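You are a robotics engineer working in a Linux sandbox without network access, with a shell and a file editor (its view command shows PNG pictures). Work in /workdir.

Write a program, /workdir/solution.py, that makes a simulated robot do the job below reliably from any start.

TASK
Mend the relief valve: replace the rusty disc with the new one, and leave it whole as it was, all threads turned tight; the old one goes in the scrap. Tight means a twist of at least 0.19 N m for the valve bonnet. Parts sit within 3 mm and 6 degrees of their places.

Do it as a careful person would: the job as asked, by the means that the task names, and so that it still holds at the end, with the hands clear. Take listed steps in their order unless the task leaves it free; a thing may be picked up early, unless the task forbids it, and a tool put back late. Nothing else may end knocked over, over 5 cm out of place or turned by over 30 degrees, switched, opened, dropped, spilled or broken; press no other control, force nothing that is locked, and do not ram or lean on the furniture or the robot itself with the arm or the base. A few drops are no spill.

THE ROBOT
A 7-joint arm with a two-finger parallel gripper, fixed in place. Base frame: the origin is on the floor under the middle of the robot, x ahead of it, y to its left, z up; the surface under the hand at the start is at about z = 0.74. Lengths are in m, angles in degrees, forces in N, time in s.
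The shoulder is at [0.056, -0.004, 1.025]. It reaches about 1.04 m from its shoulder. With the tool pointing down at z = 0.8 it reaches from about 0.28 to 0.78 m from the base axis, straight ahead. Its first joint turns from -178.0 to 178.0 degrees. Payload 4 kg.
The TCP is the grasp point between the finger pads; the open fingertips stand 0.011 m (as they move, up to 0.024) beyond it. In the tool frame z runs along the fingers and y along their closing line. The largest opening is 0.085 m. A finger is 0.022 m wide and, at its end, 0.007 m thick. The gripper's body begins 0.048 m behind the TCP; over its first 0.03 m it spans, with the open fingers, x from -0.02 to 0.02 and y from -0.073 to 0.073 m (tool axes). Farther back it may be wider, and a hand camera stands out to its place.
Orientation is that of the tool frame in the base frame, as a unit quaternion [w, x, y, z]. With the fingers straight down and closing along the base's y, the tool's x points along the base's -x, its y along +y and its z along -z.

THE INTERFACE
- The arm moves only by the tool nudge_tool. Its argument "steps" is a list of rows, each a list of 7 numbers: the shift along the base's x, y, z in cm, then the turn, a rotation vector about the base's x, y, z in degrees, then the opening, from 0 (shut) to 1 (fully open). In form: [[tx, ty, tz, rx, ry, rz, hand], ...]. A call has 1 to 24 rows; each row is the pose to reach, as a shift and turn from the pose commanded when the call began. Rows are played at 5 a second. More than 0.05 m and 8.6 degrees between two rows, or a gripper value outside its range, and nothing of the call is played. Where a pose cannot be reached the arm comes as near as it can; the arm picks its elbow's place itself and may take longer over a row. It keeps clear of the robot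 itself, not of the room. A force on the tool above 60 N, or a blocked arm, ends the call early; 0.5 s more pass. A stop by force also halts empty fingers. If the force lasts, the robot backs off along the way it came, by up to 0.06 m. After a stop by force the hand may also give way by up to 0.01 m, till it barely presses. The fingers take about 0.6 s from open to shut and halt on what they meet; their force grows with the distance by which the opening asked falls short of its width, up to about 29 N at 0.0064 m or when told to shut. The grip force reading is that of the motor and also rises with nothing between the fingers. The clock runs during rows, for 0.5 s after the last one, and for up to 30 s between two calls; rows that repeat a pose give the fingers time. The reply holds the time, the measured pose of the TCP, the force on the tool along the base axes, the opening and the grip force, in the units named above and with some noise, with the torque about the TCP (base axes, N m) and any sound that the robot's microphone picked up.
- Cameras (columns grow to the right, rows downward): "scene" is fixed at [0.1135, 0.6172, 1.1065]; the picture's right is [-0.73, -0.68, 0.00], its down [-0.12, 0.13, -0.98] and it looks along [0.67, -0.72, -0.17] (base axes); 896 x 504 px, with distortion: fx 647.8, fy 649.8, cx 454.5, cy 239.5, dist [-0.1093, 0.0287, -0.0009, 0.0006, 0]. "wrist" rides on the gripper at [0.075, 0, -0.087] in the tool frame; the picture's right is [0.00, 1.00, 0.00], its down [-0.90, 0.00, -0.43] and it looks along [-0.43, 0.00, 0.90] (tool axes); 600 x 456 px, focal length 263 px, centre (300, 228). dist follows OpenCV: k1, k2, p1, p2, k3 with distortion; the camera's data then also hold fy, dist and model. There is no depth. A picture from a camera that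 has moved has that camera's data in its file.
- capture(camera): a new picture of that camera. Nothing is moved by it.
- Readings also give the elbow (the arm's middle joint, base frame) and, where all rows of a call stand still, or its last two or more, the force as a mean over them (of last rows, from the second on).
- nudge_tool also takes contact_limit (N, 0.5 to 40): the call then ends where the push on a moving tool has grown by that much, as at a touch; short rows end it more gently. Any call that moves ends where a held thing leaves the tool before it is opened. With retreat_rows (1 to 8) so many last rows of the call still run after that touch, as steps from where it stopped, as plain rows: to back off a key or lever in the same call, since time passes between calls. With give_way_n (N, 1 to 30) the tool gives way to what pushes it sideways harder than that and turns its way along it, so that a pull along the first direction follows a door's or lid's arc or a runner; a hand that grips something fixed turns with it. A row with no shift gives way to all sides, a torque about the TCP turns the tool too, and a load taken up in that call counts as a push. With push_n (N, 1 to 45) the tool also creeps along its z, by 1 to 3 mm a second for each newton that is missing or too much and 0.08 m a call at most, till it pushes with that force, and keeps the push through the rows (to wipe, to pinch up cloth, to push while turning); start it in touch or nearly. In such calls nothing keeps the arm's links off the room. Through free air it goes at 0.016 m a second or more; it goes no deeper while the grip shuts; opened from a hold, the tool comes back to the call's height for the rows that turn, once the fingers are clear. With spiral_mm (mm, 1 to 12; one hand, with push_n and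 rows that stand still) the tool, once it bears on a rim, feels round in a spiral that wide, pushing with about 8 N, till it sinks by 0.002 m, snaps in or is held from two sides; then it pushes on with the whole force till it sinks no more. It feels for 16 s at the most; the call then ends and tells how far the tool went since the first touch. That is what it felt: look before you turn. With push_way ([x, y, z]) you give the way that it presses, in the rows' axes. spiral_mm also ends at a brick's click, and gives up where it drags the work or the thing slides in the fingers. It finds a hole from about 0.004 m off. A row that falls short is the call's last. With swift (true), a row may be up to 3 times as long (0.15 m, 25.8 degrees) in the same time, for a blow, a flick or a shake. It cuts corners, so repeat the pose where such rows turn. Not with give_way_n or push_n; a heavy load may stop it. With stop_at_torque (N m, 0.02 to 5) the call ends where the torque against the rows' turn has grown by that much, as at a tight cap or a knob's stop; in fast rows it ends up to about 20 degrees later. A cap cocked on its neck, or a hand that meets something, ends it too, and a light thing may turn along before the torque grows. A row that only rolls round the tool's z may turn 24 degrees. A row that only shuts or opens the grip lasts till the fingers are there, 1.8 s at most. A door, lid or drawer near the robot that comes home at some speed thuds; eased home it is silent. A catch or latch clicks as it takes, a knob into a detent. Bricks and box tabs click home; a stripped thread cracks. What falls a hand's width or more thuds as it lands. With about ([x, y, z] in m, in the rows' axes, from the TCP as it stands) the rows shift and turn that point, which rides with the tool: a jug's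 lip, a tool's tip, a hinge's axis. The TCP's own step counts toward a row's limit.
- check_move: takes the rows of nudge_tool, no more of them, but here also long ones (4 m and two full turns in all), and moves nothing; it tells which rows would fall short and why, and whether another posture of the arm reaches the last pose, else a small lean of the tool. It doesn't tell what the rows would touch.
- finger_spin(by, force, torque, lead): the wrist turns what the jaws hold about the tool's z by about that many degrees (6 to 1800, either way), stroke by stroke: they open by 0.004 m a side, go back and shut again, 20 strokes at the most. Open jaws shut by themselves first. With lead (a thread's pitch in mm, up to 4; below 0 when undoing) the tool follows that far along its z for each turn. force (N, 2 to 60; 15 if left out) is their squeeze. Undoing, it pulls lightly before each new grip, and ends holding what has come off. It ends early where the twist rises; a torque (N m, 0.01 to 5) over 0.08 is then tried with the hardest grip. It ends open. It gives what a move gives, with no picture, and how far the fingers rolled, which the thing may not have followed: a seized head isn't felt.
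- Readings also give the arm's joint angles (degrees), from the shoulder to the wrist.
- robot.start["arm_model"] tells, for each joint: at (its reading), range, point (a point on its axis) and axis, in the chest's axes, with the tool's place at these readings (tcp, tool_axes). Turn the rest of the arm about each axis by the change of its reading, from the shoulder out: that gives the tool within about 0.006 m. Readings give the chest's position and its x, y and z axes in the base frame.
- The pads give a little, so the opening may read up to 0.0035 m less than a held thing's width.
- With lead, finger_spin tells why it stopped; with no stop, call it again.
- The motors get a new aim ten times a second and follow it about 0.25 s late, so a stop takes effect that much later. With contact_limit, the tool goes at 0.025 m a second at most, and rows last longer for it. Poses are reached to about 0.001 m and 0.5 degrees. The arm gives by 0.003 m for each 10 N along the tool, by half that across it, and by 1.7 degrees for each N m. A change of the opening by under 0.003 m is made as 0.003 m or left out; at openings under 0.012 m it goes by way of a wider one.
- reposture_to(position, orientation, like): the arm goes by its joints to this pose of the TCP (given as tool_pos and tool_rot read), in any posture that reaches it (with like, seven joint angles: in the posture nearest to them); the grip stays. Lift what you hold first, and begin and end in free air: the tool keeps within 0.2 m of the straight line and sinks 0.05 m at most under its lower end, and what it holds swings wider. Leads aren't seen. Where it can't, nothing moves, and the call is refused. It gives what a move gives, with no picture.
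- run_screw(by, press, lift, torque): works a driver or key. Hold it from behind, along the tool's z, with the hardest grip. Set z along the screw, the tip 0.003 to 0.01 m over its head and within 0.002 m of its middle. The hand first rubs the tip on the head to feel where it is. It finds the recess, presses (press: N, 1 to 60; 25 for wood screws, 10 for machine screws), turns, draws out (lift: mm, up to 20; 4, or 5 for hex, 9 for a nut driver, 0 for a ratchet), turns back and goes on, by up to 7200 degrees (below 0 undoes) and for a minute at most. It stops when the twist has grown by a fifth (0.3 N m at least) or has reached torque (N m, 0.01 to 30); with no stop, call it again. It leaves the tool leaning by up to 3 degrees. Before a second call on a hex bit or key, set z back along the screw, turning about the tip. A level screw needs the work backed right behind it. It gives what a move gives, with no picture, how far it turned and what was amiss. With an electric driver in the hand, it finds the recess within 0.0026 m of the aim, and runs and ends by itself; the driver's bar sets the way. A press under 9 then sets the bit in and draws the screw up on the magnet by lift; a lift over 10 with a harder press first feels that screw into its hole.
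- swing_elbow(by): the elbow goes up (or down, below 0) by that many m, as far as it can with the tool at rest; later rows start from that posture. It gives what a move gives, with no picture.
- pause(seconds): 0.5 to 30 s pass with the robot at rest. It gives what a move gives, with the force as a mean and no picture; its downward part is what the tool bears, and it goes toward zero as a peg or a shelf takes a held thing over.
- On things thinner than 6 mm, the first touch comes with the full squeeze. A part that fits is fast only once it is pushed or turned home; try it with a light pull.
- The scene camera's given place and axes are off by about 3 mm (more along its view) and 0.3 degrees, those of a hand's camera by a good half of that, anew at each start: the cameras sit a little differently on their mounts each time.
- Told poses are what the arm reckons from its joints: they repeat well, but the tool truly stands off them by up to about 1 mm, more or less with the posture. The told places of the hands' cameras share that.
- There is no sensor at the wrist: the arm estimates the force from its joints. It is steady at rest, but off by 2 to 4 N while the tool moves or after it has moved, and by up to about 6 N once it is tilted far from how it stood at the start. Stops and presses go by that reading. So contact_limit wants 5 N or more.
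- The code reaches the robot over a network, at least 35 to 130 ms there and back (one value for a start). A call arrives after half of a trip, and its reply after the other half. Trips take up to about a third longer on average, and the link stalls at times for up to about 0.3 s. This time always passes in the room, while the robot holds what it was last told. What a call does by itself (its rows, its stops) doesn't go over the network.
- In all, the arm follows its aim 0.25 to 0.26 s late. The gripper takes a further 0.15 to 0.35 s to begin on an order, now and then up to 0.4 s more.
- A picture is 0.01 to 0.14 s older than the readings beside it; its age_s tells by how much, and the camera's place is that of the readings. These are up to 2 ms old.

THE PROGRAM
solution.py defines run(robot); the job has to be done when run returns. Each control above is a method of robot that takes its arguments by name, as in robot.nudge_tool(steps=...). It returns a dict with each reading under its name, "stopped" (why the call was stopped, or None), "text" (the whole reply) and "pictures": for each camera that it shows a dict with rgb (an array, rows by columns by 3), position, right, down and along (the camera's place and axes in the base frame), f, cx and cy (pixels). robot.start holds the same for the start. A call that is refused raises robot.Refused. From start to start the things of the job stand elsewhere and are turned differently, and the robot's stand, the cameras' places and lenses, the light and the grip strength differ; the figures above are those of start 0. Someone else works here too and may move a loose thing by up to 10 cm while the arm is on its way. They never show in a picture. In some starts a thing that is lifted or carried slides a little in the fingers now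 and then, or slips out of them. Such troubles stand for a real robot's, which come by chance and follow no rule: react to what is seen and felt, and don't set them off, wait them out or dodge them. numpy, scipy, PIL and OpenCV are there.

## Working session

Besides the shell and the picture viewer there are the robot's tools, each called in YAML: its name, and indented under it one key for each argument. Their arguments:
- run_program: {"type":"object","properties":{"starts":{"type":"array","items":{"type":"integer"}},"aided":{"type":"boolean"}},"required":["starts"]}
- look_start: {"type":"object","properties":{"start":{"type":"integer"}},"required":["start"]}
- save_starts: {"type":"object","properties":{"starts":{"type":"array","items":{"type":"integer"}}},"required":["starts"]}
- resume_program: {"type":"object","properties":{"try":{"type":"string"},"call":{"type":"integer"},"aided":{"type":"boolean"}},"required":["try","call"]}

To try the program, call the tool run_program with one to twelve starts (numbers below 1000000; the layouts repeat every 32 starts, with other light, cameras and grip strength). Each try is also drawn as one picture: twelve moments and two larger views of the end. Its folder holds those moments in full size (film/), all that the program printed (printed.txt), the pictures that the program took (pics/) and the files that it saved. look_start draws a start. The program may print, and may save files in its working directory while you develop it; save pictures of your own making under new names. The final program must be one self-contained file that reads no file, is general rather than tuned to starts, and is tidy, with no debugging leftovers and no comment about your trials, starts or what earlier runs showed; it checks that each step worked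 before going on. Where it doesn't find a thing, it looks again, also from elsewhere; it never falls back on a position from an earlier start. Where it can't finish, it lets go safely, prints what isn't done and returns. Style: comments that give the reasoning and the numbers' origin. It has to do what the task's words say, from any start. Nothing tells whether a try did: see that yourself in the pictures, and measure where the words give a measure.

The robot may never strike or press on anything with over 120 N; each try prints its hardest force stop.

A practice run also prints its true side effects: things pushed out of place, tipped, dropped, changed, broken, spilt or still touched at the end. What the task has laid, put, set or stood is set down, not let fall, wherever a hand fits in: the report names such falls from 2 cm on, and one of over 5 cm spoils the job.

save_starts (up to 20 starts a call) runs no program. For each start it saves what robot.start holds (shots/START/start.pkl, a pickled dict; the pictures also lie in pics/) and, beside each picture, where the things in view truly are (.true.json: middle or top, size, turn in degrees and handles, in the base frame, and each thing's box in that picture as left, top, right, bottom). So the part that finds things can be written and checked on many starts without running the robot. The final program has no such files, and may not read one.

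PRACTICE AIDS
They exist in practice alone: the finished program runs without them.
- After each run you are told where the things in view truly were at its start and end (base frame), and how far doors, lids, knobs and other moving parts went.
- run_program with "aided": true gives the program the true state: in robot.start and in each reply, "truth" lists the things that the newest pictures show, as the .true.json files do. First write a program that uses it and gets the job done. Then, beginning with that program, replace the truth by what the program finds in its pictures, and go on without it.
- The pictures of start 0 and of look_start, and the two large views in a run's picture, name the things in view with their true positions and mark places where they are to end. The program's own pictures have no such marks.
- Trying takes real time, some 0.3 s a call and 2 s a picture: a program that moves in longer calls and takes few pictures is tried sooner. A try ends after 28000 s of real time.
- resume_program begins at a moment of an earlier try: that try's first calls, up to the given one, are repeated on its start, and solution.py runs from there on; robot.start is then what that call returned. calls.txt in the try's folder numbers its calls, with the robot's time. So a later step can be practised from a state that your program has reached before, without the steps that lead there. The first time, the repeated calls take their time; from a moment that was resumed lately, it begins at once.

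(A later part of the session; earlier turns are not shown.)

View /tmp/a.png

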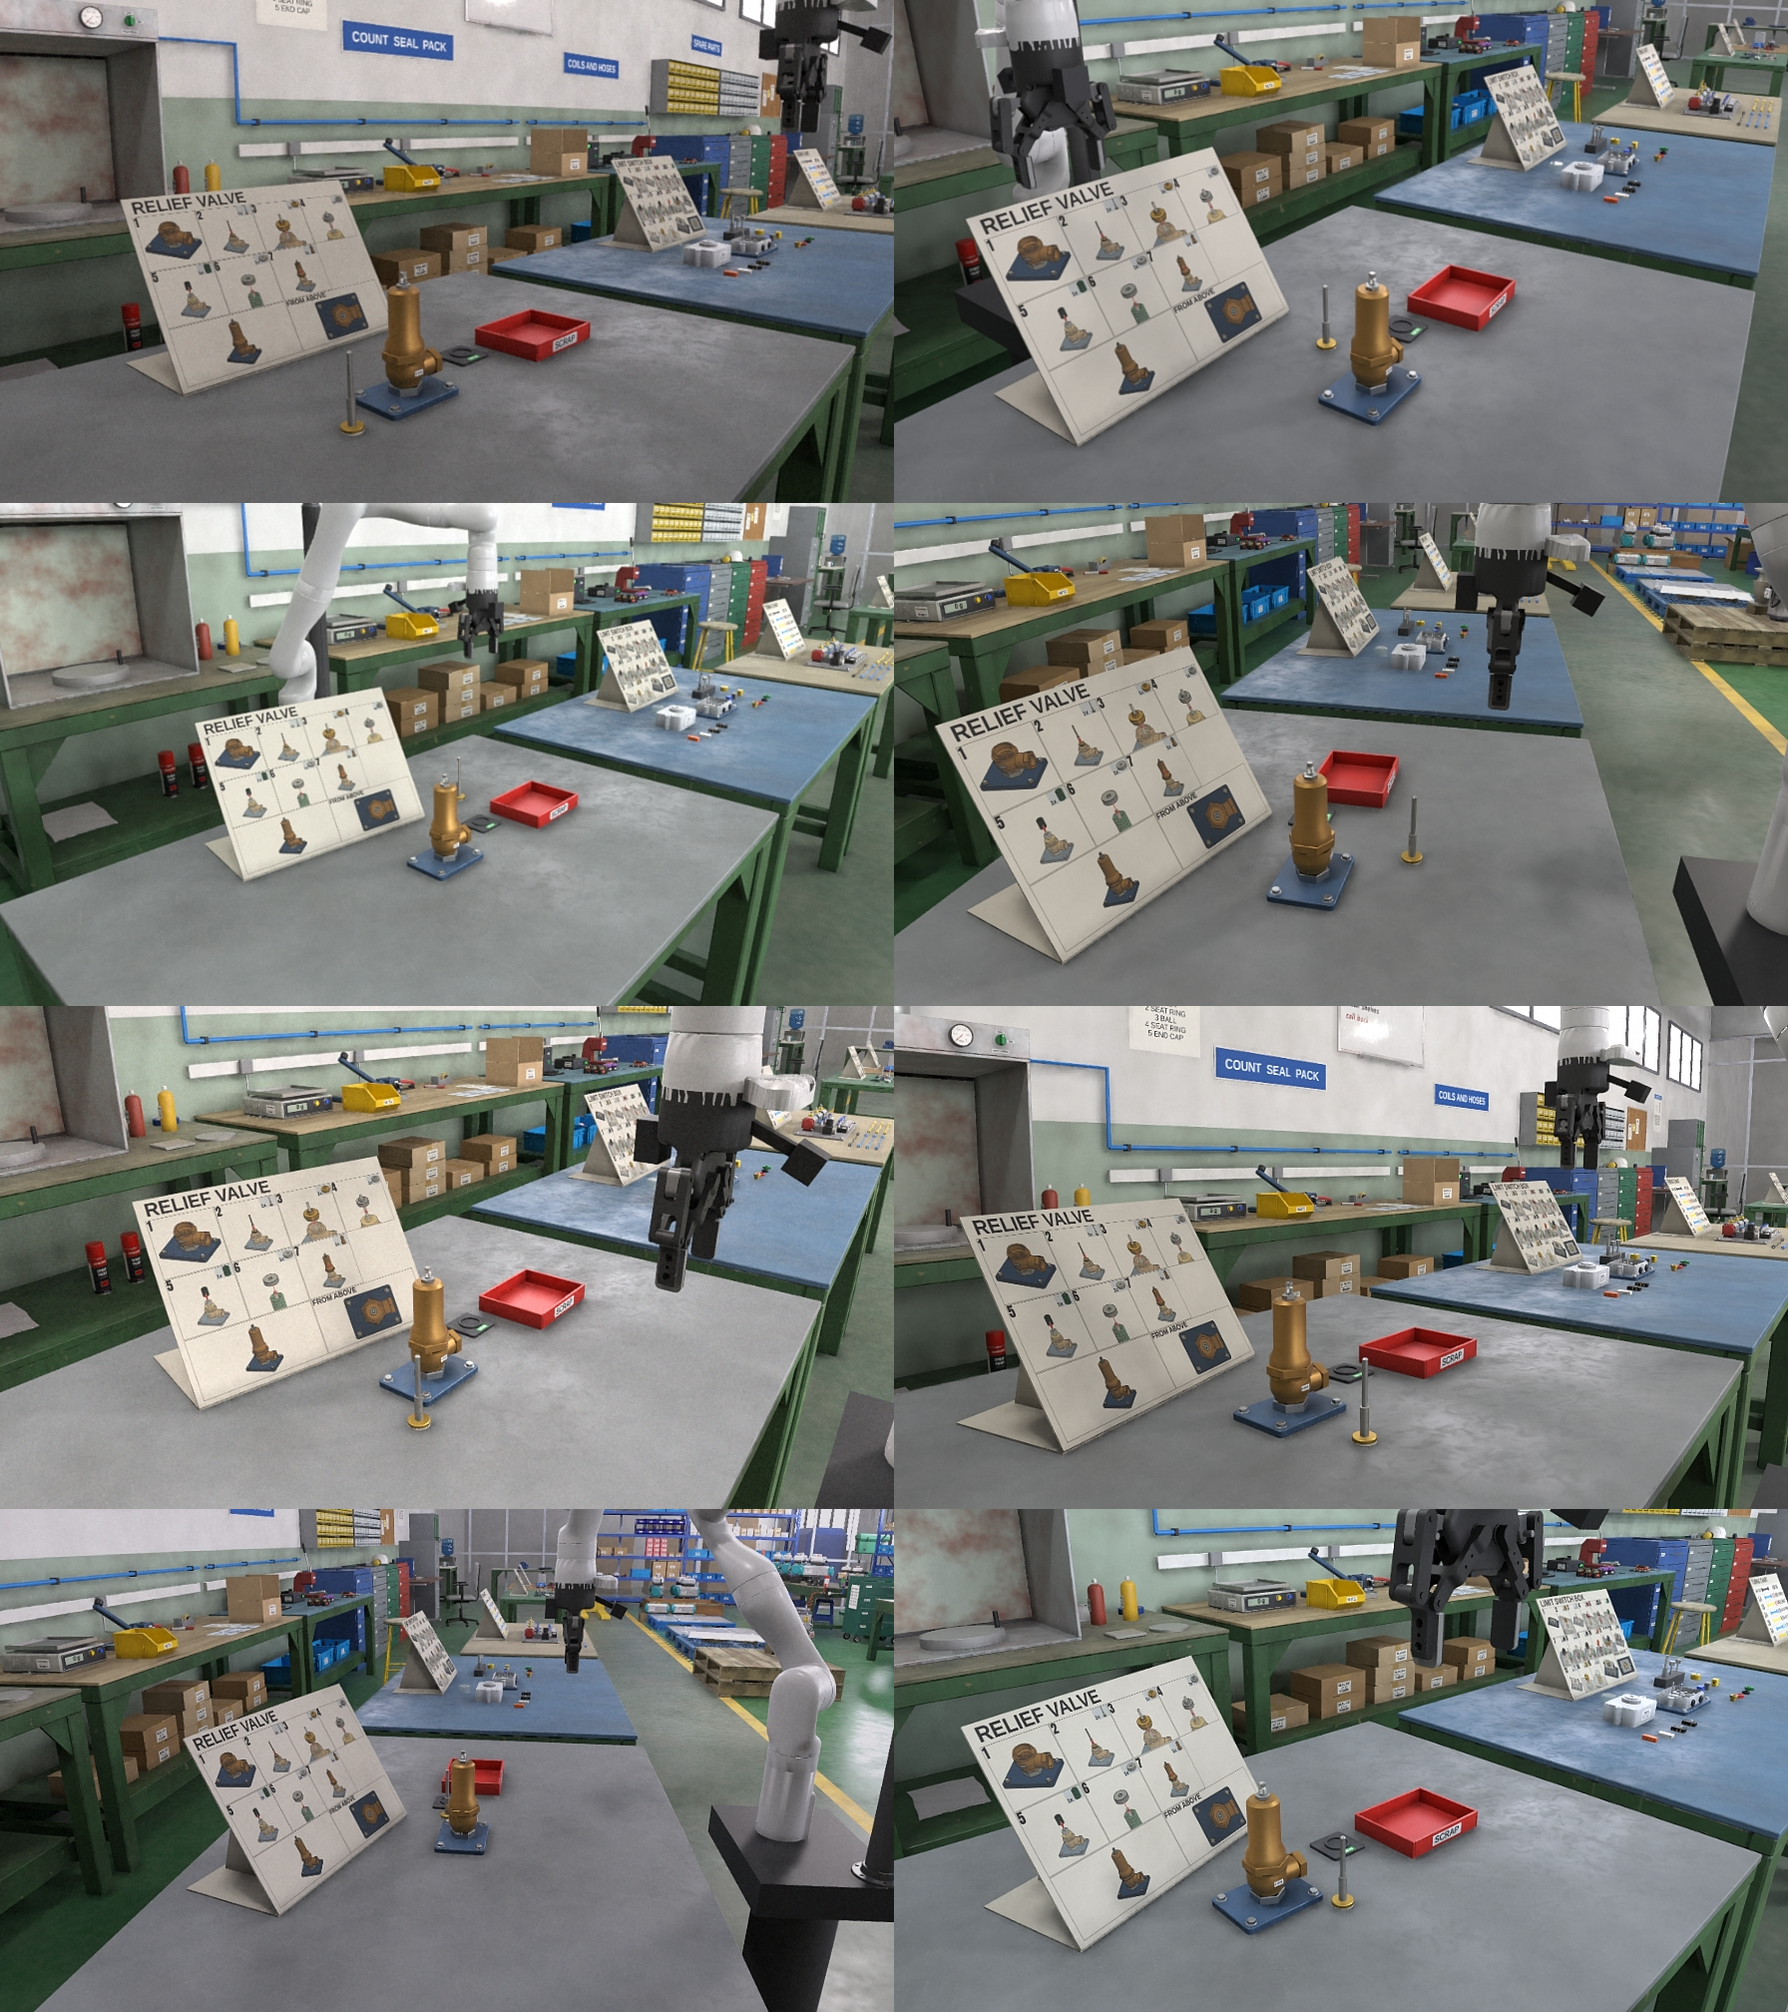

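View /tmp/b.png

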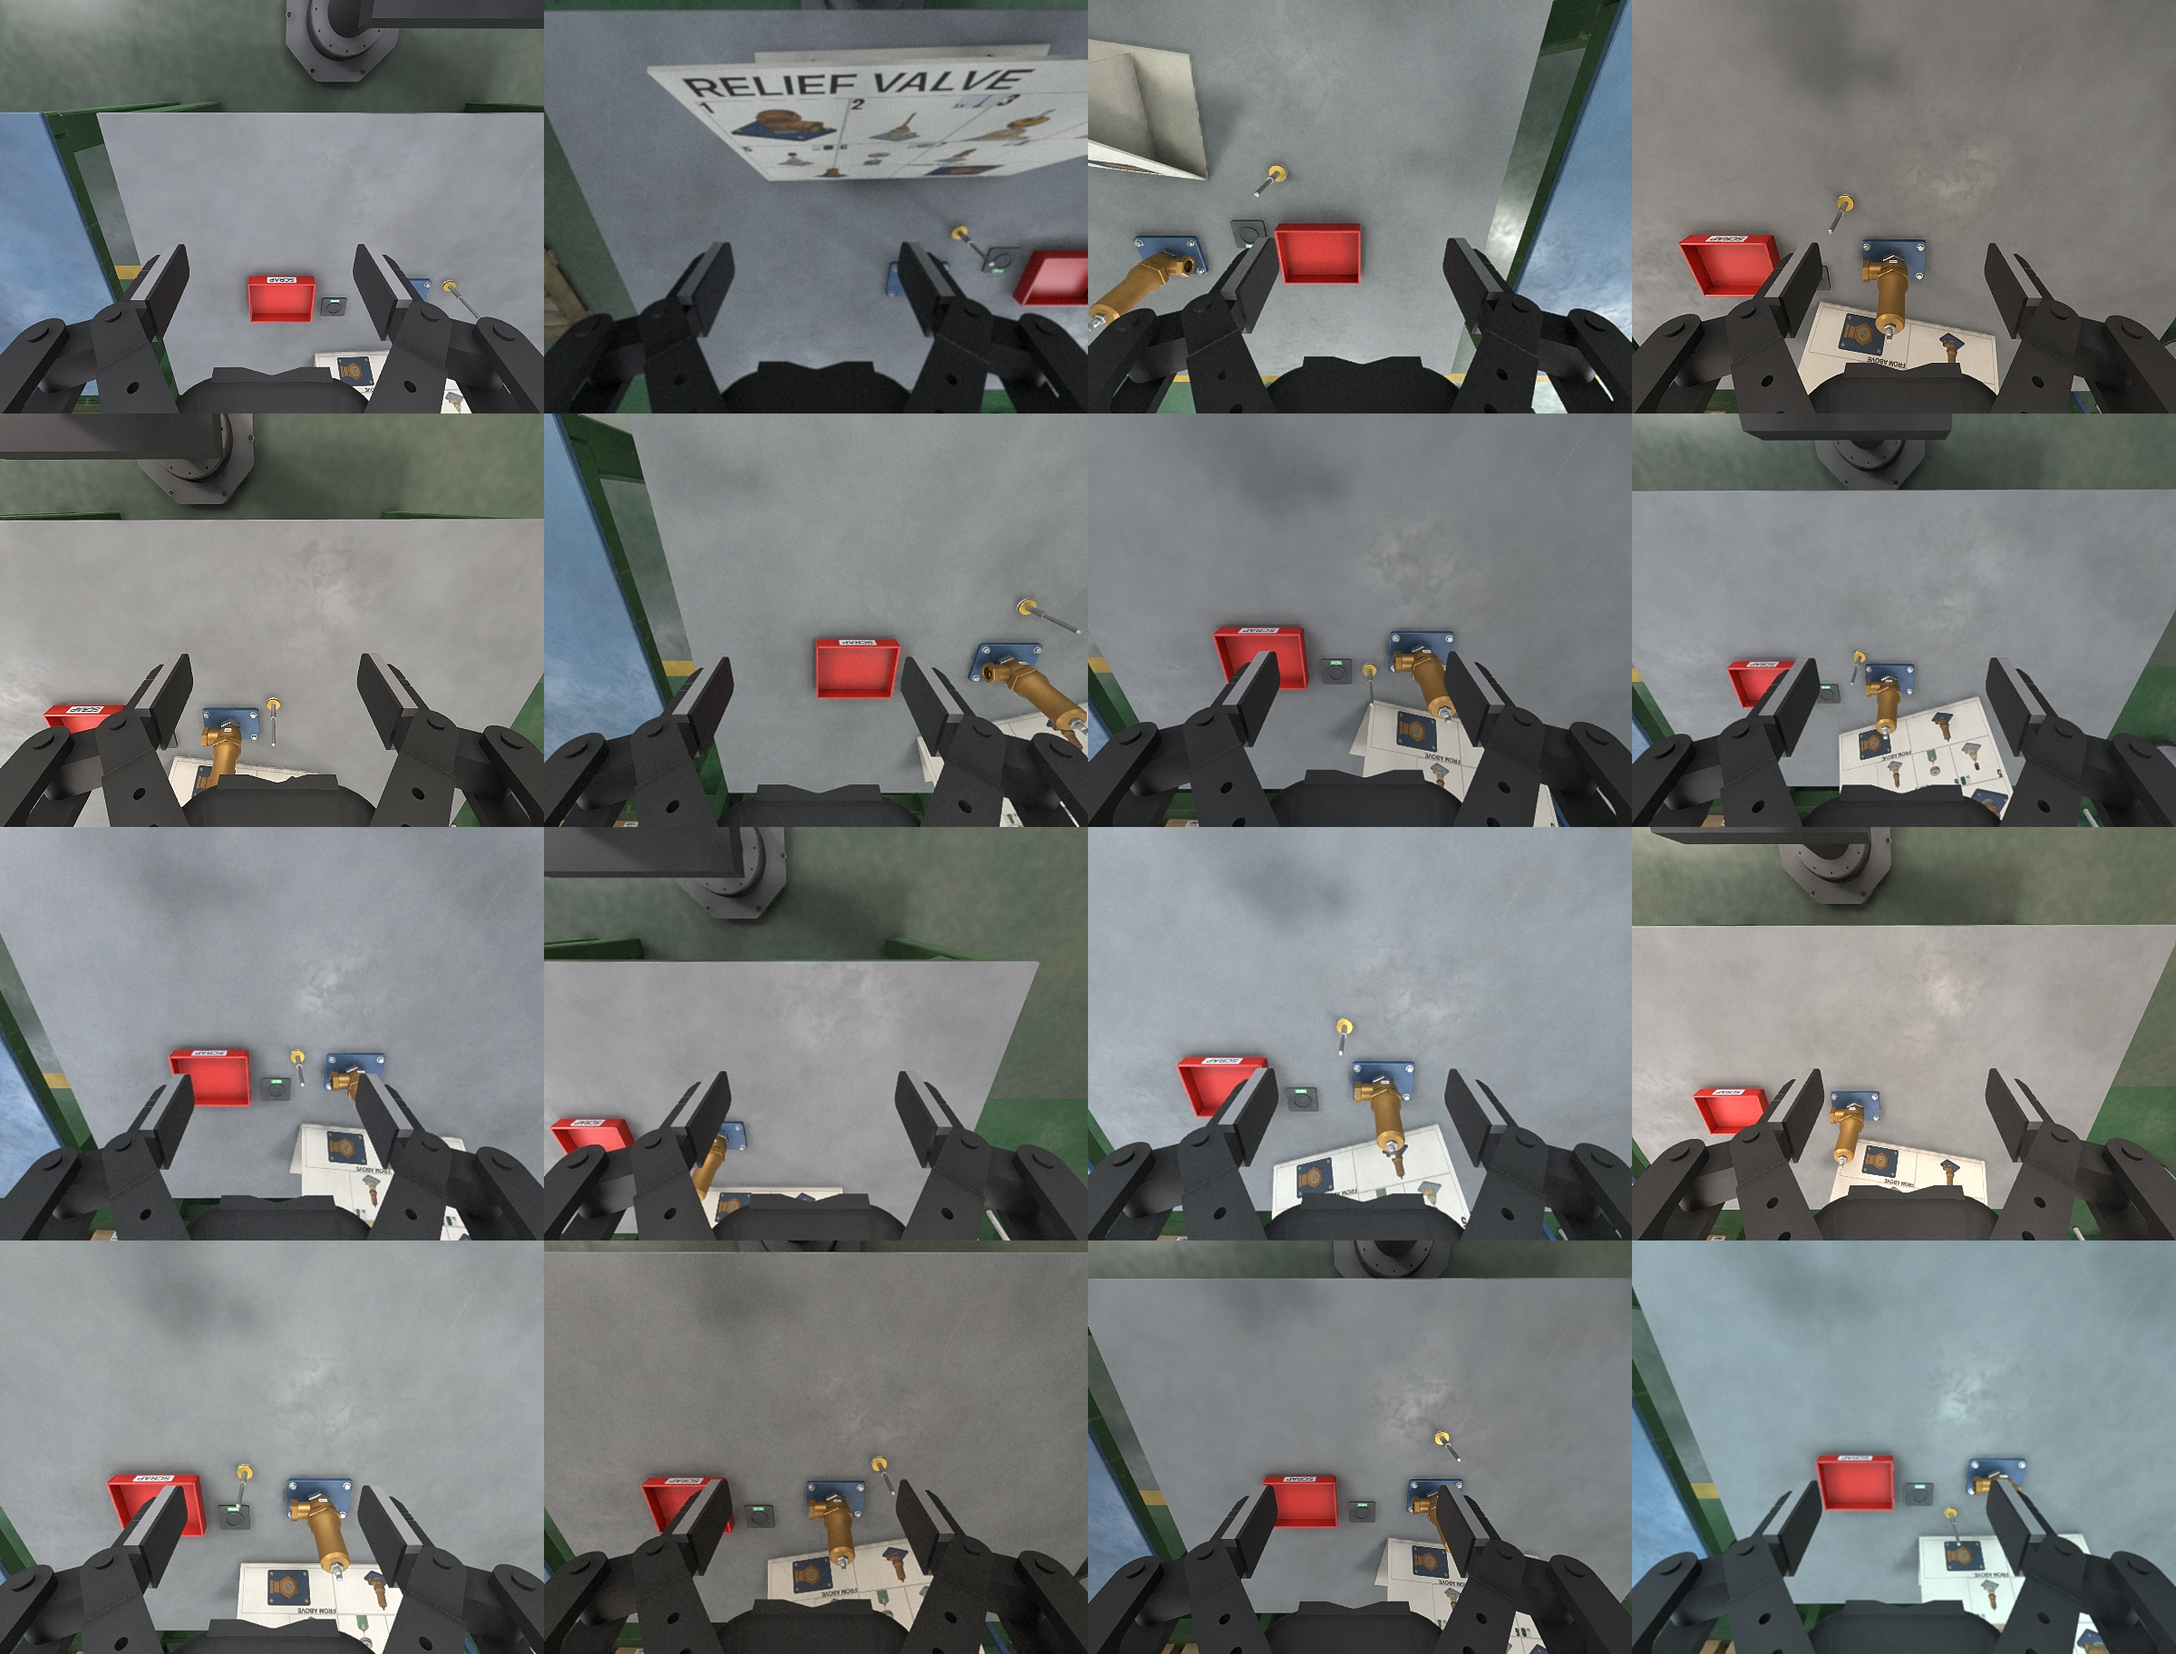

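save_starts:
  starts: [16,17,18,19,20,21,22,23,24,25,26,27,28,29,30,31]

```text
shots/16: start.pkl, pics/000_scene.true.json, pics/000_wrist.true.json
shots/17: start.pkl, pics/000_scene.true.json, pics/000_wrist.true.json
shots/18: start.pkl, pics/000_scene.true.json, pics/000_wrist.true.json
shots/19: start.pkl, pics/000_scene.true.json, pics/000_wrist.true.json
shots/20: start.pkl, pics/000_scene.true.json, pics/000_wrist.true.json
shots/21: start.pkl, pics/000_scene.true.json, pics/000_wrist.true.json
shots/22: start.pkl, pics/000_scene.true.json, pics/000_wrist.true.json
shots/23: start.pkl, pics/000_scene.true.json, pics/000_wrist.true.json
shots/24: start.pkl, pics/000_scene.true.json, pics/000_wrist.true.json
shots/25: start.pkl, pics/000_scene.true.json, pics/000_wrist.true.json
shots/26: start.pkl, pics/000_scene.true.json, pics/000_wrist.true.json
shots/27: start.pkl, pics/000_scene.true.json, pics/000_wrist.true.json
shots/28: start.pkl, pics/000_scene.true.json, pics/000_wrist.true.json
shots/29: start.pkl, pics/000_scene.true.json, pics/000_wrist.true.json
shots/30: start.pkl, pics/000_scene.true.json, pics/000_wrist.true.json
shots/31: start.pkl, pics/000_scene.true.json, pics/000_wrist.true.json
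```

```bash
cd /workdir; python3 -c "
import pickle,json
for i in range(32):
    d=pickle.load(open(f'shots/{i}/start.pkl','rb'))
    T={}
    for c in ['scene','wrist']:
        for t in json.load(open(f'shots/{i}/pics/000_{c}.true.json'))['things']: T[t['name']]=t
    g=lambda n:(T[n].get('centre',T[n].get('top'))[:2],T[n]['yaw']) if n in T else None
    print(i,d['tool_pos'],d['chest position'],'V',g('valve bonnet'),'N',g('new disc'),'S',g('scrap') or g('scrap tray'),'L',g('relief valve leaflet'),[k for k in T if k not in('valve bonnet','new disc','scrap','scrap tray','relief valve leaflet')])
"
python3 -c "
from PIL import Image
W=Image.new('RGB',(600*4,456*4))
for i in range(16):
    W.paste(Image.open(f'shots/{i+16}/pics/000_wrist.png'),((i%4)*600,(i//4)*456))
W.resize((1800,1368)).save('/tmp/b.png')
W=Image.new('RGB',(896*4,504*6))
for i in range(24):
    W.paste(Image.open(f'shots/{i+8}/pics/000_scene.png'),((i%4)*896,(i//4)*504))
W.resize((1792,1512)).save('/tmp/a.png')
"
```

```text
0 [0.3432, -0.2852, 1.1109] [-0.0001, -0.0001, 1.0247] V ([0.73, 0.05], -90.0) N ([0.705, 0.163], 19.0) S ([0.74, -0.26], -90.0) L None []
1 [0.4281, -0.169, 1.0575] [-0.0, 0.0, 1.0248] V ([0.72, 0.05], 90.0) N ([0.6, 0.112], -165.0) S ([0.71, 0.36], 90.0) L ([0.392, -0.044], 91.0) []
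2 [0.4876, 0.2397, 1.0601] [-0.0002, -0.0001, 1.0248] V ([0.72, -0.15], 90.0) N ([0.542, 0.095], 53.0) S ([0.71, 0.16], 90.0) L None []
3 [0.4547, 0.069, 1.0402] [-0.0001, 0.0002, 1.0249] V ([0.68, 0.05], -90.0) N ([0.555, -0.034], -3.0) S ([0.69, -0.26], -90.0) L None []
4 [0.3045, 0.2945, 1.0456] [0.0002, -0.0001, 1.0248] V ([0.68, 0.2], -90.0) N ([0.62, 0.295], -122.0) S ([0.69, -0.11], -90.0) L None []
5 [0.4598, -0.2898, 1.0701] [-0.0003, -0.0001, 1.0249] V ([0.68, 0.1], -90.0) N ([0.555, 0.1], 174.0) S ([0.69, -0.21], -90.0) L None []
6 [0.4884, -0.0202, 1.0611] [-0.0001, -0.0001, 1.0247] V ([0.68, 0.1], -90.0) N ([0.724, -0.001], -168.0) S ([0.69, -0.21], -90.0) L None []
7 [0.3508, 0.1361, 1.1483] [0.0001, -0.0, 1.0248] V ([0.68, 0.1], -90.0) N ([0.609, 0.027], 169.0) S ([0.69, -0.21], -90.0) L None []
8 [0.4543, 0.072, 1.0964] [-0.0002, 0.0001, 1.0249] V ([0.68, 0.25], -90.0) N ([0.64, 0.124], 75.0) S ([0.69, -0.06], -90.0) L None []
9 [0.3082, 0.3415, 1.0974] [-0.0, -0.0, 1.0247] V ([0.73, 0.1], -90.0) N ([0.817, 0.036], 40.0) S ([0.74, -0.21], -90.0) L None []
10 [0.4546, 0.0039, 1.0578] [0.0001, -0.0001, 1.0248] V ([0.68, 0.05], -90.0) N ([0.557, -0.025], -142.0) S ([0.69, -0.26], -90.0) L None []
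11 [0.3683, 0.2757, 1.1379] [0.0001, -0.0, 1.0249] V ([0.73, 0.15], -90.0) N ([0.707, 0.019], -138.0) S ([0.74, -0.16], -90.0) L None []
12 [0.4564, 0.0601, 1.0446] [0.0, 0.0001, 1.0247] V ([0.68, 0.15], -90.0) N ([0.618, 0.008], 86.0) S ([0.69, -0.16], -90.0) L None []
13 [0.4261, 0.0562, 1.075] [-0.0001, 0.0, 1.0247] V ([0.68, 0.1], -90.0) N ([0.592, 0.185], -29.0) S ([0.69, -0.21], -90.0) L None []
14 [0.4093, -0.1271, 1.1148] [0.0001, -0.0, 1.0249] V ([0.68, 0.05], -90.0) N ([0.53, 0.047], -20.0) S ([0.69, -0.26], -90.0) L None []
15 [0.4595, -0.0053, 1.1152] [-0.0002, -0.0, 1.0248] V ([0.68, 0.2], -90.0) N ([0.783, 0.108], 40.0) S ([0.69, -0.11], -90.0) L None []
16 [0.4623, 0.0469, 1.0722] [0.0001, -0.0001, 1.0246] V ([0.68, 0.1], -90.0) N ([0.8, -0.111], 111.0) S ([0.69, -0.21], -90.0) L None []
17 [0.4457, -0.113, 1.1144] [-0.0001, 0.0002, 1.0248] V ([0.68, 0.25], -90.0) N ([0.786, 0.187], 16.0) S ([0.69, -0.06], -90.0) L None []
18 [0.3243, 0.2642, 1.1147] [-0.0, 0.0001, 1.0248] V ([0.68, 0.15], -90.0) N ([0.772, 0.041], -177.0) S ([0.69, -0.16], -90.0) L None []
19 [0.4519, 0.082, 1.1248] [-0.0002, -0.0, 1.0248] V ([0.68, 0.25], -90.0) N ([0.816, 0.154], -149.0) S ([0.69, -0.06], -90.0) L None []
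20 [0.2604, -0.2715, 1.1292] [-0.0, -0.0, 1.0247] V ([0.68, 0.05], -90.0) N ([0.693, -0.06], 37.0) S ([0.69, -0.26], -90.0) L None []
21 [0.3397, 0.3105, 1.0927] [0.0, 0.0, 1.025] V ([0.68, 0.05], -90.0) N ([0.646, -0.098], 95.0) S ([0.69, -0.26], -90.0) L None []
22 [0.4378, 0.0321, 1.1286] [-0.0, -0.0001, 1.0247] V ([0.68, 0.05], -90.0) N ([0.703, 0.153], 77.0) S ([0.69, -0.26], -90.0) L None []
23 [0.391, 0.2425, 1.1172] [0.0, 0.0001, 1.0249] V ([0.73, 0.15], -90.0) N ([0.593, 0.08], 121.0) S ([0.74, -0.16], -90.0) L None []
24 [0.4062, 0.3074, 1.119] [0.0, 0.0001, 1.0248] V ([0.68, 0.05], -90.0) N ([0.723, 0.154], -104.0) S ([0.69, -0.26], -90.0) L None []
25 [0.4396, -0.1344, 1.0975] [-0.0002, -0.0, 1.0247] V ([0.68, 0.05], -90.0) N ([0.629, -0.087], 163.0) S ([0.69, -0.26], -90.0) L None []
26 [0.3846, -0.2481, 1.099] [-0.0002, 0.0, 1.025] V ([0.68, 0.2], -90.0) N ([0.569, 0.037], 67.0) S ([0.69, -0.11], -90.0) L None []
27 [0.3242, -0.3263, 1.0984] [-0.0001, 0.0001, 1.0248] V ([0.68, 0.05], -90.0) N ([0.565, 0.102], -5.0) S ([0.69, -0.26], -90.0) L None []
28 [0.2874, 0.3146, 1.0576] [0.0001, -0.0001, 1.0247] V ([0.68, 0.15], -90.0) N ([0.681, 0.047], 28.0) S ([0.69, -0.16], -90.0) L None []
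29 [0.3889, 0.2451, 1.1134] [-0.0, -0.0001, 1.0251] V ([0.68, 0.1], -90.0) N ([0.766, 0.043], -11.0) S ([0.69, -0.21], -90.0) L None []
30 [0.433, -0.276, 1.092] [-0.0001, -0.0, 1.0246] V ([0.68, 0.15], -90.0) N ([0.533, 0.077], -125.0) S ([0.69, -0.16], -90.0) L None []
31 [0.4495, -0.0551, 1.1088] [-0.0002, 0.0002, 1.0247] V ([0.68, 0.15], -90.0) N ([0.781, 0.129], -109.0) S ([0.733, -0.124], -171.0) L None []
```

View /tmp/a.png

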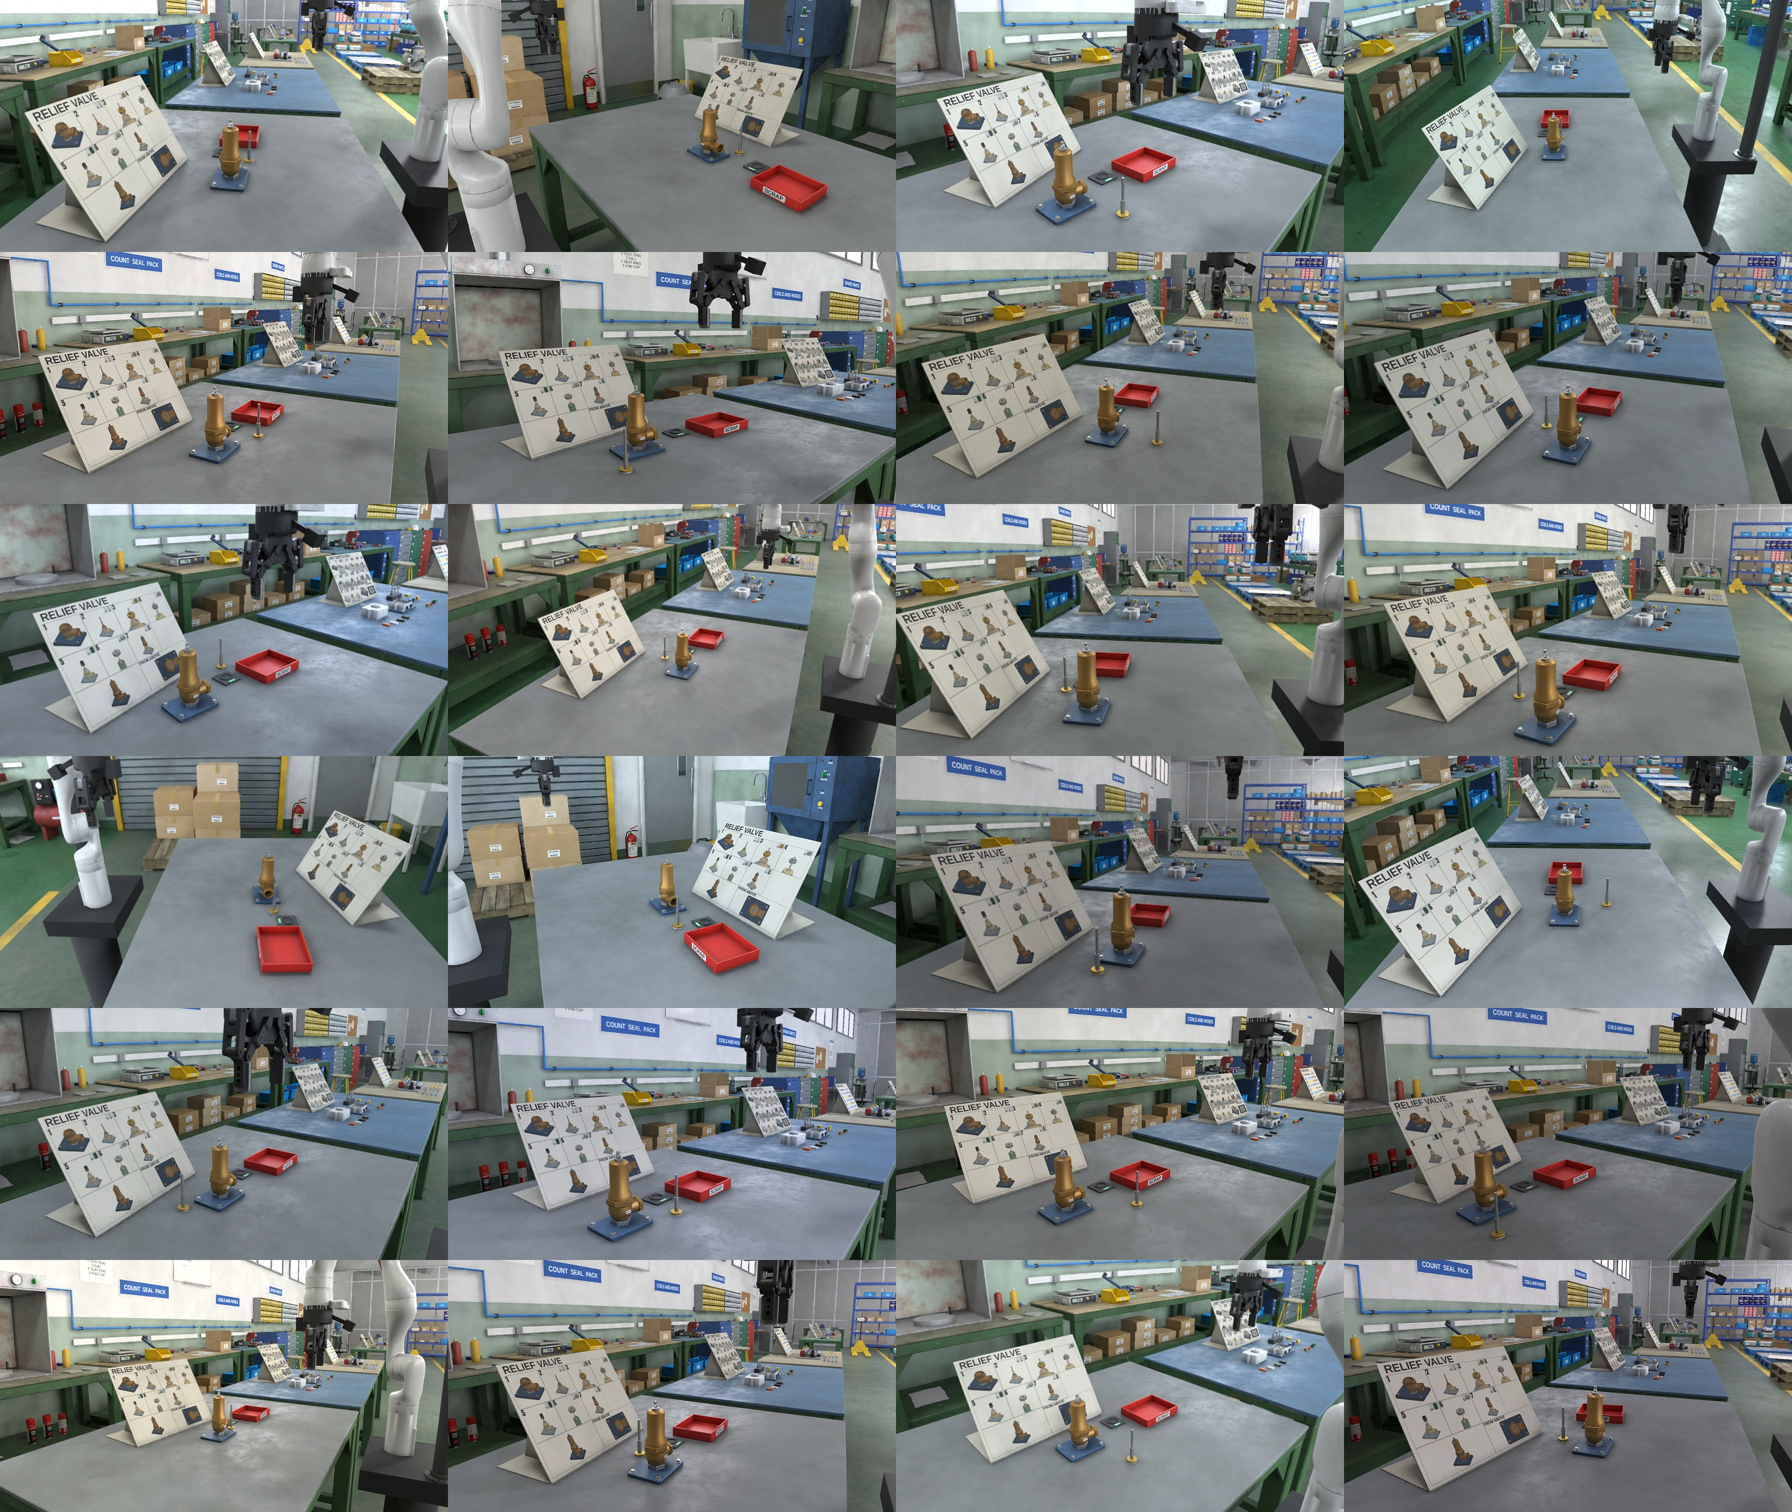

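```bash
mkdir -p /workdir/dev; cd /workdir/dev; cat > lib0.py <<'EOF'
import numpy as np, json, pickle, time
from scipy.spatial.transform import Rotation as Rot
def quat2R(q): return Rot.from_quat([q[1],q[2],q[3],q[0]]).as_matrix()
def R2quat(R):
    q=Rot.from_matrix(R).as_quat(); return [q[3],q[0],q[1],q[2]]
DOWN=np.diag([-1.,1.,-1.])
def ori(yaw,tilt=0):
    # tilt>0: fingers point away along heading yaw; camera on near (low) side
    return Rot.from_euler('z',yaw,degrees=True).as_matrix()@Rot.from_euler('y',-tilt,degrees=True).as_matrix()@DOWN
class Arm:
    def __init__(s,robot):
        s.r=robot; s.last=robot.start; s.sync(); s.g=min(1,s.last['grip_width']/0.085); s.n=0
    def sync(s):
        s.p=np.array(s.last['tool_pos'],float); s.R=quat2R(s.last['tool_rot'])
    def show(s,tag,full=False):
        l=s.last
        if full: print('==',tag,'\n',l['text'])
        else: print('==',tag,'t',l['clock'],'pos',l['tool_pos'],'cmd',np.round(s.p,4),'F',l['contact_force'],'M',l['moment'],'w',l['grip_width'],'gf',l['grip_force'],'stop',l['stopped'],'J',l.get('joint angles'), [x for x in l['text'].split('\n') if not x.split(':')[0] in ('clock','tool_pos','tool_rot','contact_force','moment','grip_width','grip_force','joint angles','elbow','chest position','chest axes')])
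    def go(s,p=None,R=None,g=None,step=0.04,astep=8,hold=0,tag='go',**kw):
        p=s.p if p is None else np.array(p,float); R=s.R if R is None else R
        if g is not None: s.g=g
        while True:
            d=p-s.p; rv=Rot.from_matrix(R@s.R.T).as_rotvec(degrees=True)
            n=max(1,int(np.ceil(max(np.linalg.norm(d)/step,np.linalg.norm(rv)/astep)-1e-9)))
            m=min(n,24-hold)
            rows=[[*(d*100*k/n),*(rv*k/n),s.g] for k in range(1,m+1)]
            if m==n: rows+= [rows[-1]]*hold
            s.last=s.r.nudge_tool(steps=[[float(x) for x in r] for r in rows],**kw)
            if s.last['stopped'] or 'push_n' in kw or 'give_way_n' in kw:
                s.sync(); break
            s.p=s.p+d*m/n; s.R=Rot.from_rotvec(rv*m/n,degrees=True).as_matrix()@s.R
            if m==n: break
        s.show(tag)
        return s.last
    def cap(s,cam='wrist',name=None):
        r=s.r.capture(camera=cam); s.n+=1
        pickle.dump({k:v for k,v in r.items()},open(f'cap_{name or s.n}_{cam}.pkl','wb'))
        if 'truth' in r: print('truth',json.dumps(r['truth']))
        return r
def thing(rep,name):
    T=rep['truth']
    if isinstance(T,dict): T=T.get('things',T)
    for t in T:
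        if t['name']==name: return t
EOF
cat > e1.py <<'EOF'
def run(robot):
    print(robot.start['truth'])
    a=Arm(robot)
    V=np.array([0.68,0.05])
    t=time.time()
    a.go([0.60,0.05,1.04],ori(0)); print(a.last.keys(), list(a.last['pictures'].keys()) , time.time()-t)
    a.cap(); print(time.time()-t)
    a.go([*V,0.96],ori(0)); a.cap()
    a.go([*V,0.885],ori(0),step=0.02); a.cap()
    a.go(g=0,hold=3); a.show('grip',True); a.cap()
    a.last=robot.finger_spin(by=-1080,force=40,lead=-2); a.sync(); a.show('spin',True); print(time.time()-t)
    a.cap(); a.cap('scene')
EOF
cat lib0.py e1.py > ../solution.py
```

```text
(no output)
```

run_program:
  starts: [3]
  aided: true

```text
start 3: the program ran to its end; ended at 71 s after 11 calls; force stops 0; side effects: none; picture: runs/003_start3/film.png
truly, at the start (base frame, m): new disc middle [0.555, -0.034, 0.792], turned -3.0 degrees; valve bonnet middle [0.68, 0.05, 0.858], turned -90.0 degrees; scrap top [0.69, -0.26, 0.744], turned -90.0 degrees
truly, at the end (base frame, m): new disc middle [0.555, -0.034, 0.792], turned -3.0 degrees; valve bonnet middle [0.68, 0.05, 0.86], turned 101.0 degrees; scrap top [0.69, -0.26, 0.744], turned -90.0 degrees; relief valve leaflet middle [0.945, 0.06, 0.873], turned -105.0 degrees; scrap tray middle [0.69, -0.26, 0.755], turned -90.0 degrees
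[0.0, 1.0, 0.0001], [0.0, -0.0001, 1.0]]
truth [{"name": "new disc", "centre": [0.555, -0.034, 0.792], "size": [0.029, 0.029, 0.103], "yaw": -3.0, "tilt": 0, "foot_top_z": [0.74, 0.843]}, {"name": "valve bonnet", "centre": [0.68, 0.05, 0.858], "size": [0.054, 0.062, 0.119], "yaw": -90.0, "tilt": 0, "foot_top_z": [0.798, 0.917]}, {"name": "scrap", "top": [0.69, -0.26, 0.744], "size": [0.148, 0.118], "yaw": -90.0}, {"name": "relief valve leaflet", "centre": [0.945, 0.06, 0.873], "size": [0.42, 0.193, 0.265], "yaw": -105.0, "tilt": 0, "foot_top_z": [0.74, 1.005]}, {"name": "scrap tray", "centre": [0.69, -0.26, 0.755], "size": [0.16, 0.13, 0.03], "yaw": -90.0, "tilt": 0, "foot_top_z": [0.74, 0.77]}]
== spin 
 clock: 70.3
tool_pos: [0.6802, 0.0499, 0.8875]
tool_rot: [0.0, -0.089, 0.996, -0.005]
contact_force: [-0.8, 1.2, 1.5]
mean force: [-0.78, 1.22, 1.52]
moment: [-0.13, -0.25, 0.03]
grip_width: 0.064
grip_force: 0.0
joint angles: [-11.9, 57.1, -44.1, 56.6, 37.1, 78.5, 165.7]
elbow: [0.4021, -0.08, 1.257]
chest position: [-0.0001, 0.0002, 1.0249]
chest axes: [[1.0, 0.0, 0.0], [0.0, 1.0, 0.0], [0.0, 0.0, 1.0]]
fingers rolled: -551.0
strokes: 5
74.60093784332275
truth [{"name": "new disc", "centre": [0.555, -0.034, 0.792], "size": [0.029, 0.029, 0.103], "yaw": -3.0, "tilt": 0, "foot_top_z": [0.74, 0.843]}, {"name": "valve bonnet", "centre": [0.68, 0.05, 0.86], "size": [0.054, 0.062, 0.119], "yaw": 101.0, "tilt": 0, "foot_top_z": [0.801, 0.92]}, {"name": "scrap", "top": [0.69, -0.26, 0.744], "size": [0.148, 0.118], "yaw": -90.0}, {"name": "relief valve leaflet", "centre": [0.945, 0.06, 0.873], "size": [0.42, 0.193, 0.265], "yaw": -105.0, "tilt": 0, "foot_top_z": [0.74, 1.005]}, {"name": "scrap tray", "centre": [0.69, -0.26, 0.755], "size": [0.16, 0.13, 0.03], "yaw": -90.0, "tilt":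 0, "foot_top_z": [0.74, 0.77]}]
truth [{"name": "new disc", "centre": [0.555, -0.034, 0.792], "size": [0.029, 0.029, 0.103], "yaw": -3.0, "tilt": 0, "foot_top_z": [0.74, 0.843]}, {"name": "valve bonnet", "centre": [0.68, 0.05, 0.86], "size": [0.054, 0.062, 0.119], "yaw": 101.0, "tilt": 0, "foot_top_z": [0.801, 0.92]}, {"name": "scrap", "top": [0.69, -0.26, 0.744], "size": [0.148, 0.118], "yaw": -90.0}, {"name": "relief valve leaflet", "centre": [0.945, 0.06, 0.873], "size": [0.42, 0.193, 0.265], "yaw": -105.0, "tilt": 0, "foot_top_z": [0.74, 1.005]}, {"name": "scrap tray", "centre": [0.69, -0.26, 0.755], "size": [0.16, 0.13, 0.03], "yaw": -90.0, "tilt": 0, "foot_top_z": [0.74, 0.77]}]
```

```bash
cd /workdir/runs/003_start3; ls . pics film; cat calls.txt; grep -v '^truth' printed.txt | cut -c1-400
```

```text
.:
calls.txt
cap_1_wrist.pkl
cap_2_wrist.pkl
cap_3_wrist.pkl
cap_4_wrist.pkl
cap_5_wrist.pkl
cap_6_scene.pkl
film
film.png
pics
printed.txt
solution.py

film:
00_0s.png
01_0s.png
02_7s.png
03_7s.png
04_7s.png
05_70s.png
06_70s.png
07_71s.png
08_71s.png
09_71s.png
10_71s.png
11_71s.png

pics:
000_scene.json
000_scene.png
000_wrist.json
000_wrist.png
002_wrist.json
002_wrist.png
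004_wrist.json
004_wrist.png
006_wrist.json
006_wrist.png
009_wrist.json
009_wrist.png
012_wrist.json
012_wrist.png
013_scene.json
013_scene.png
1 1.4 s nudge_tool
2 1.5 s capture
3 2.7 s nudge_tool
4 2.8 s capture
5 4.2 s nudge_tool
6 4.3 s capture
7 6.8 s nudge_tool
8 6.8 s capture
9 70.3 s finger_spin
10 70.4 s capture
11 70.5 s capture
[{'name': 'new disc', 'centre': [0.555, -0.034, 0.792], 'size': [0.029, 0.029, 0.103], 'yaw': -3.0, 'tilt': 0, 'foot_top_z': [0.74, 0.843]}, {'name': 'valve bonnet', 'centre': [0.68, 0.05, 0.858], 'size': [0.054, 0.062, 0.119], 'yaw': -90.0, 'tilt': 0, 'foot_top_z': [0.798, 0.917]}, {'name': 'scrap', 'top': [0.69, -0.26, 0.744], 'size': [0.148, 0.118], 'yaw': -90.0}]
== go t 1.4 pos [0.5999, 0.0502, 1.0399] cmd [0.6  0.05 1.04] F [-1.8, 0.5, 0.0] M [-0.22, -0.25, -0.08] w 0.0851 gf 0.0 stop None J [-19.8, 43.9, -59.2, 60.7, 36.7, 92.7, 151.2] ["joints allow a turn about the tool's z of: [360.0, -30.0]"]
dict_keys(['stopped', 'text', 'clock', 'tool_pos', 'tool_rot', 'contact_force', 'moment', 'grip_width', 'grip_force', 'joint angles', 'elbow', "joints allow a turn about the tool's z of", 'chest position', 'chest axes', 'truth', 'pictures']) [] 0.7591593265533447
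1.2322320938110352
== go t 2.7 pos [0.6803, 0.0509, 0.9594] cmd [0.68 0.05 0.96] F [-0.7, 1.6, -0.5] M [-0.39, -0.05, -0.01] w 0.0851 gf 0.1 stop None J [-12.6, 56.1, -53.8, 48.4, 42.2, 90.3, 155.4] ["joints allow a turn about the tool's z of: [360.0, -20.0]"]
== go t 4.2 pos [0.6803, 0.0501, 0.8852] cmd [0.68  0.05  0.885] F [-0.3, 0.9, 0.7] M [-0.05, -0.16, 0.06] w 0.0851 gf 0.0 stop None J [-14.9, 60.0, -53.7, 57.0, 45.2, 80.9, 151.6] ["joints allow a turn about the tool's z of: [360.0, -30.0]"]
== go t 6.8 pos [0.6801, 0.0497, 0.8852] cmd [0.68  0.05  0.885] F [-0.3, -1.2, 1.7] M [-0.13, -0.03, 0.0] w 0.0419 gf 27.5 stop None J [-15.0, 60.0, -53.7, 56.9, 45.1, 80.9, 151.7] ['mean force: [-0.32, 0.05, 1.22]', "joints allow a turn about the tool's z of: [360.0, -30.0]"]
== grip 
 clock: 6.8
tool_pos: [0.6801, 0.0497, 0.8852]
tool_rot: [0.001, 0.001, 1.0, -0.001]
contact_force: [-0.3, -1.2, 1.7]
mean force: [-0.32, 0.05, 1.22]
moment: [-0.13, -0.03, 0.0]
grip_width: 0.0419
grip_force: 27.5
joint angles: [-15.0, 60.0, -53.7, 56.9, 45.1, 80.9, 151.7]
elbow: [0.4079, -0.1009, 1.2401]
joints allow a turn about the tool's z of: [360.0, -30.0]
chest position: [-0.0001, 0.0001, 1.0249]
chest axes: [[1.0, 0.0, 0.0], [0.0, 1.0, 0.0001], [0.0, -0.0001, 1.0]]
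== spin 
 clock: 70.3
tool_pos: [0.6802, 0.0499, 0.8875]
tool_rot: [0.0, -0.089, 0.996, -0.005]
contact_force: [-0.8, 1.2, 1.5]
mean force: [-0.78, 1.22, 1.52]
moment: [-0.13, -0.25, 0.03]
grip_width: 0.064
grip_force: 0.0
joint angles: [-11.9, 57.1, -44.1, 56.6, 37.1, 78.5, 165.7]
elbow: [0.4021, -0.08, 1.257]
chest position: [-0.0001, 0.0002, 1.0249]
chest axes: [[1.0, 0.0, 0.0], [0.0, 1.0, 0.0], [0.0, 0.0, 1.0]]
fingers rolled: -551.0
strokes: 5
74.60093784332275
```

View /workdir/runs/003_start3/film.png

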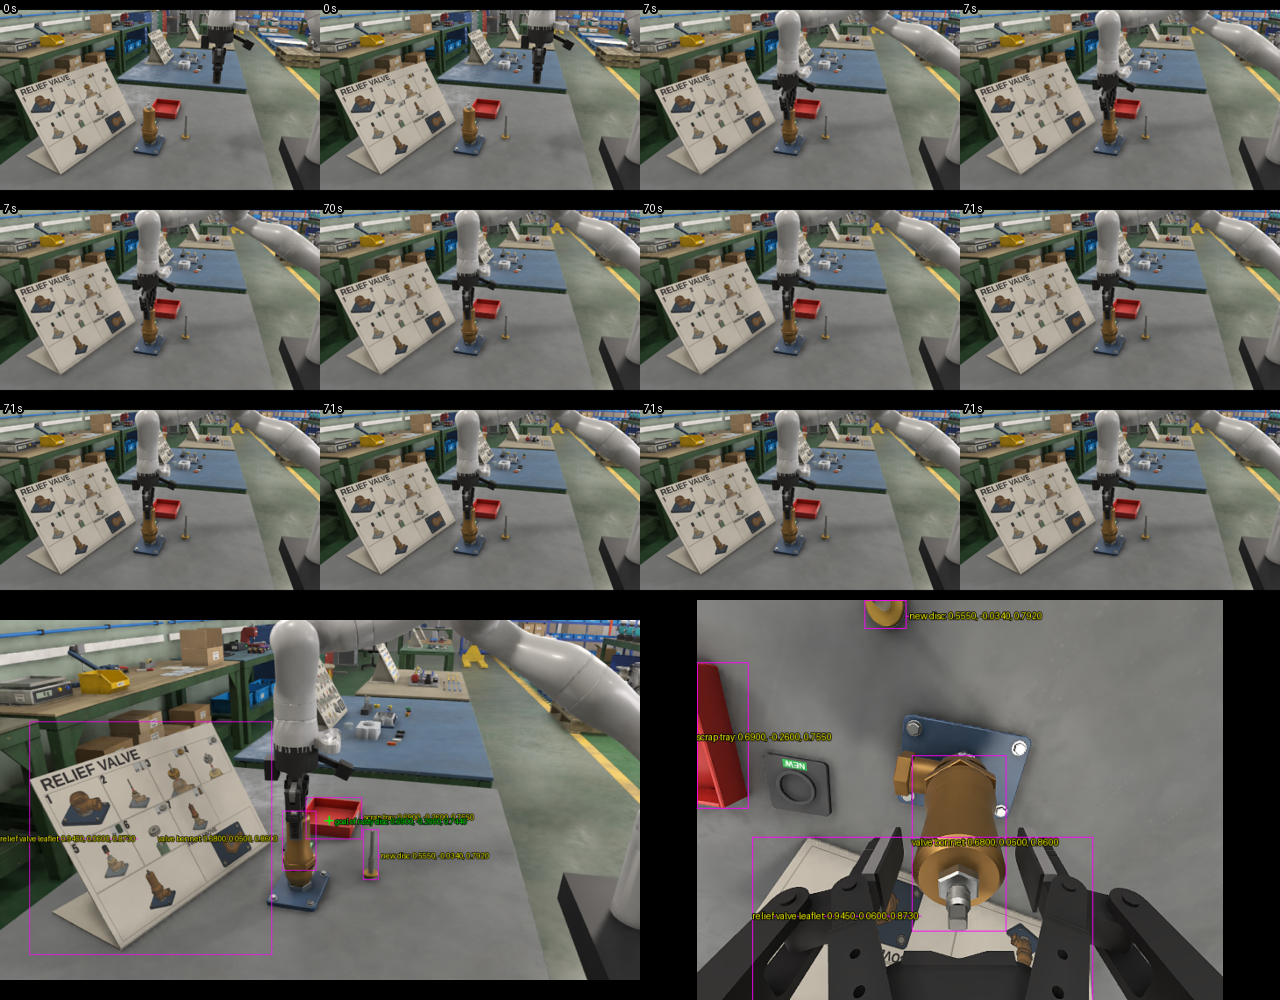

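```bash
cd /workdir/dev; cat > e2.py <<'EOF'
def run(robot):
    a=Arm(robot)
    for i in range(4):
        a.last=robot.finger_spin(by=-1080,force=30,lead=-1.5); a.sync(); a.show('spin',True)
        a.cap()
        if a.last['grip_width']<0.045: break
    a.g=0
    a.go(a.p+[0,0,0.01],step=0.005); a.cap()
    a.go(a.p+[0,0,0.04],step=0.01); a.cap(); a.cap('scene')
    a.go(a.p+[0,0,0.05],step=0.01); a.cap(); a.cap('scene')
EOF
cat lib0.py e2.py > ../solution.py
```

```text
(no output)
```

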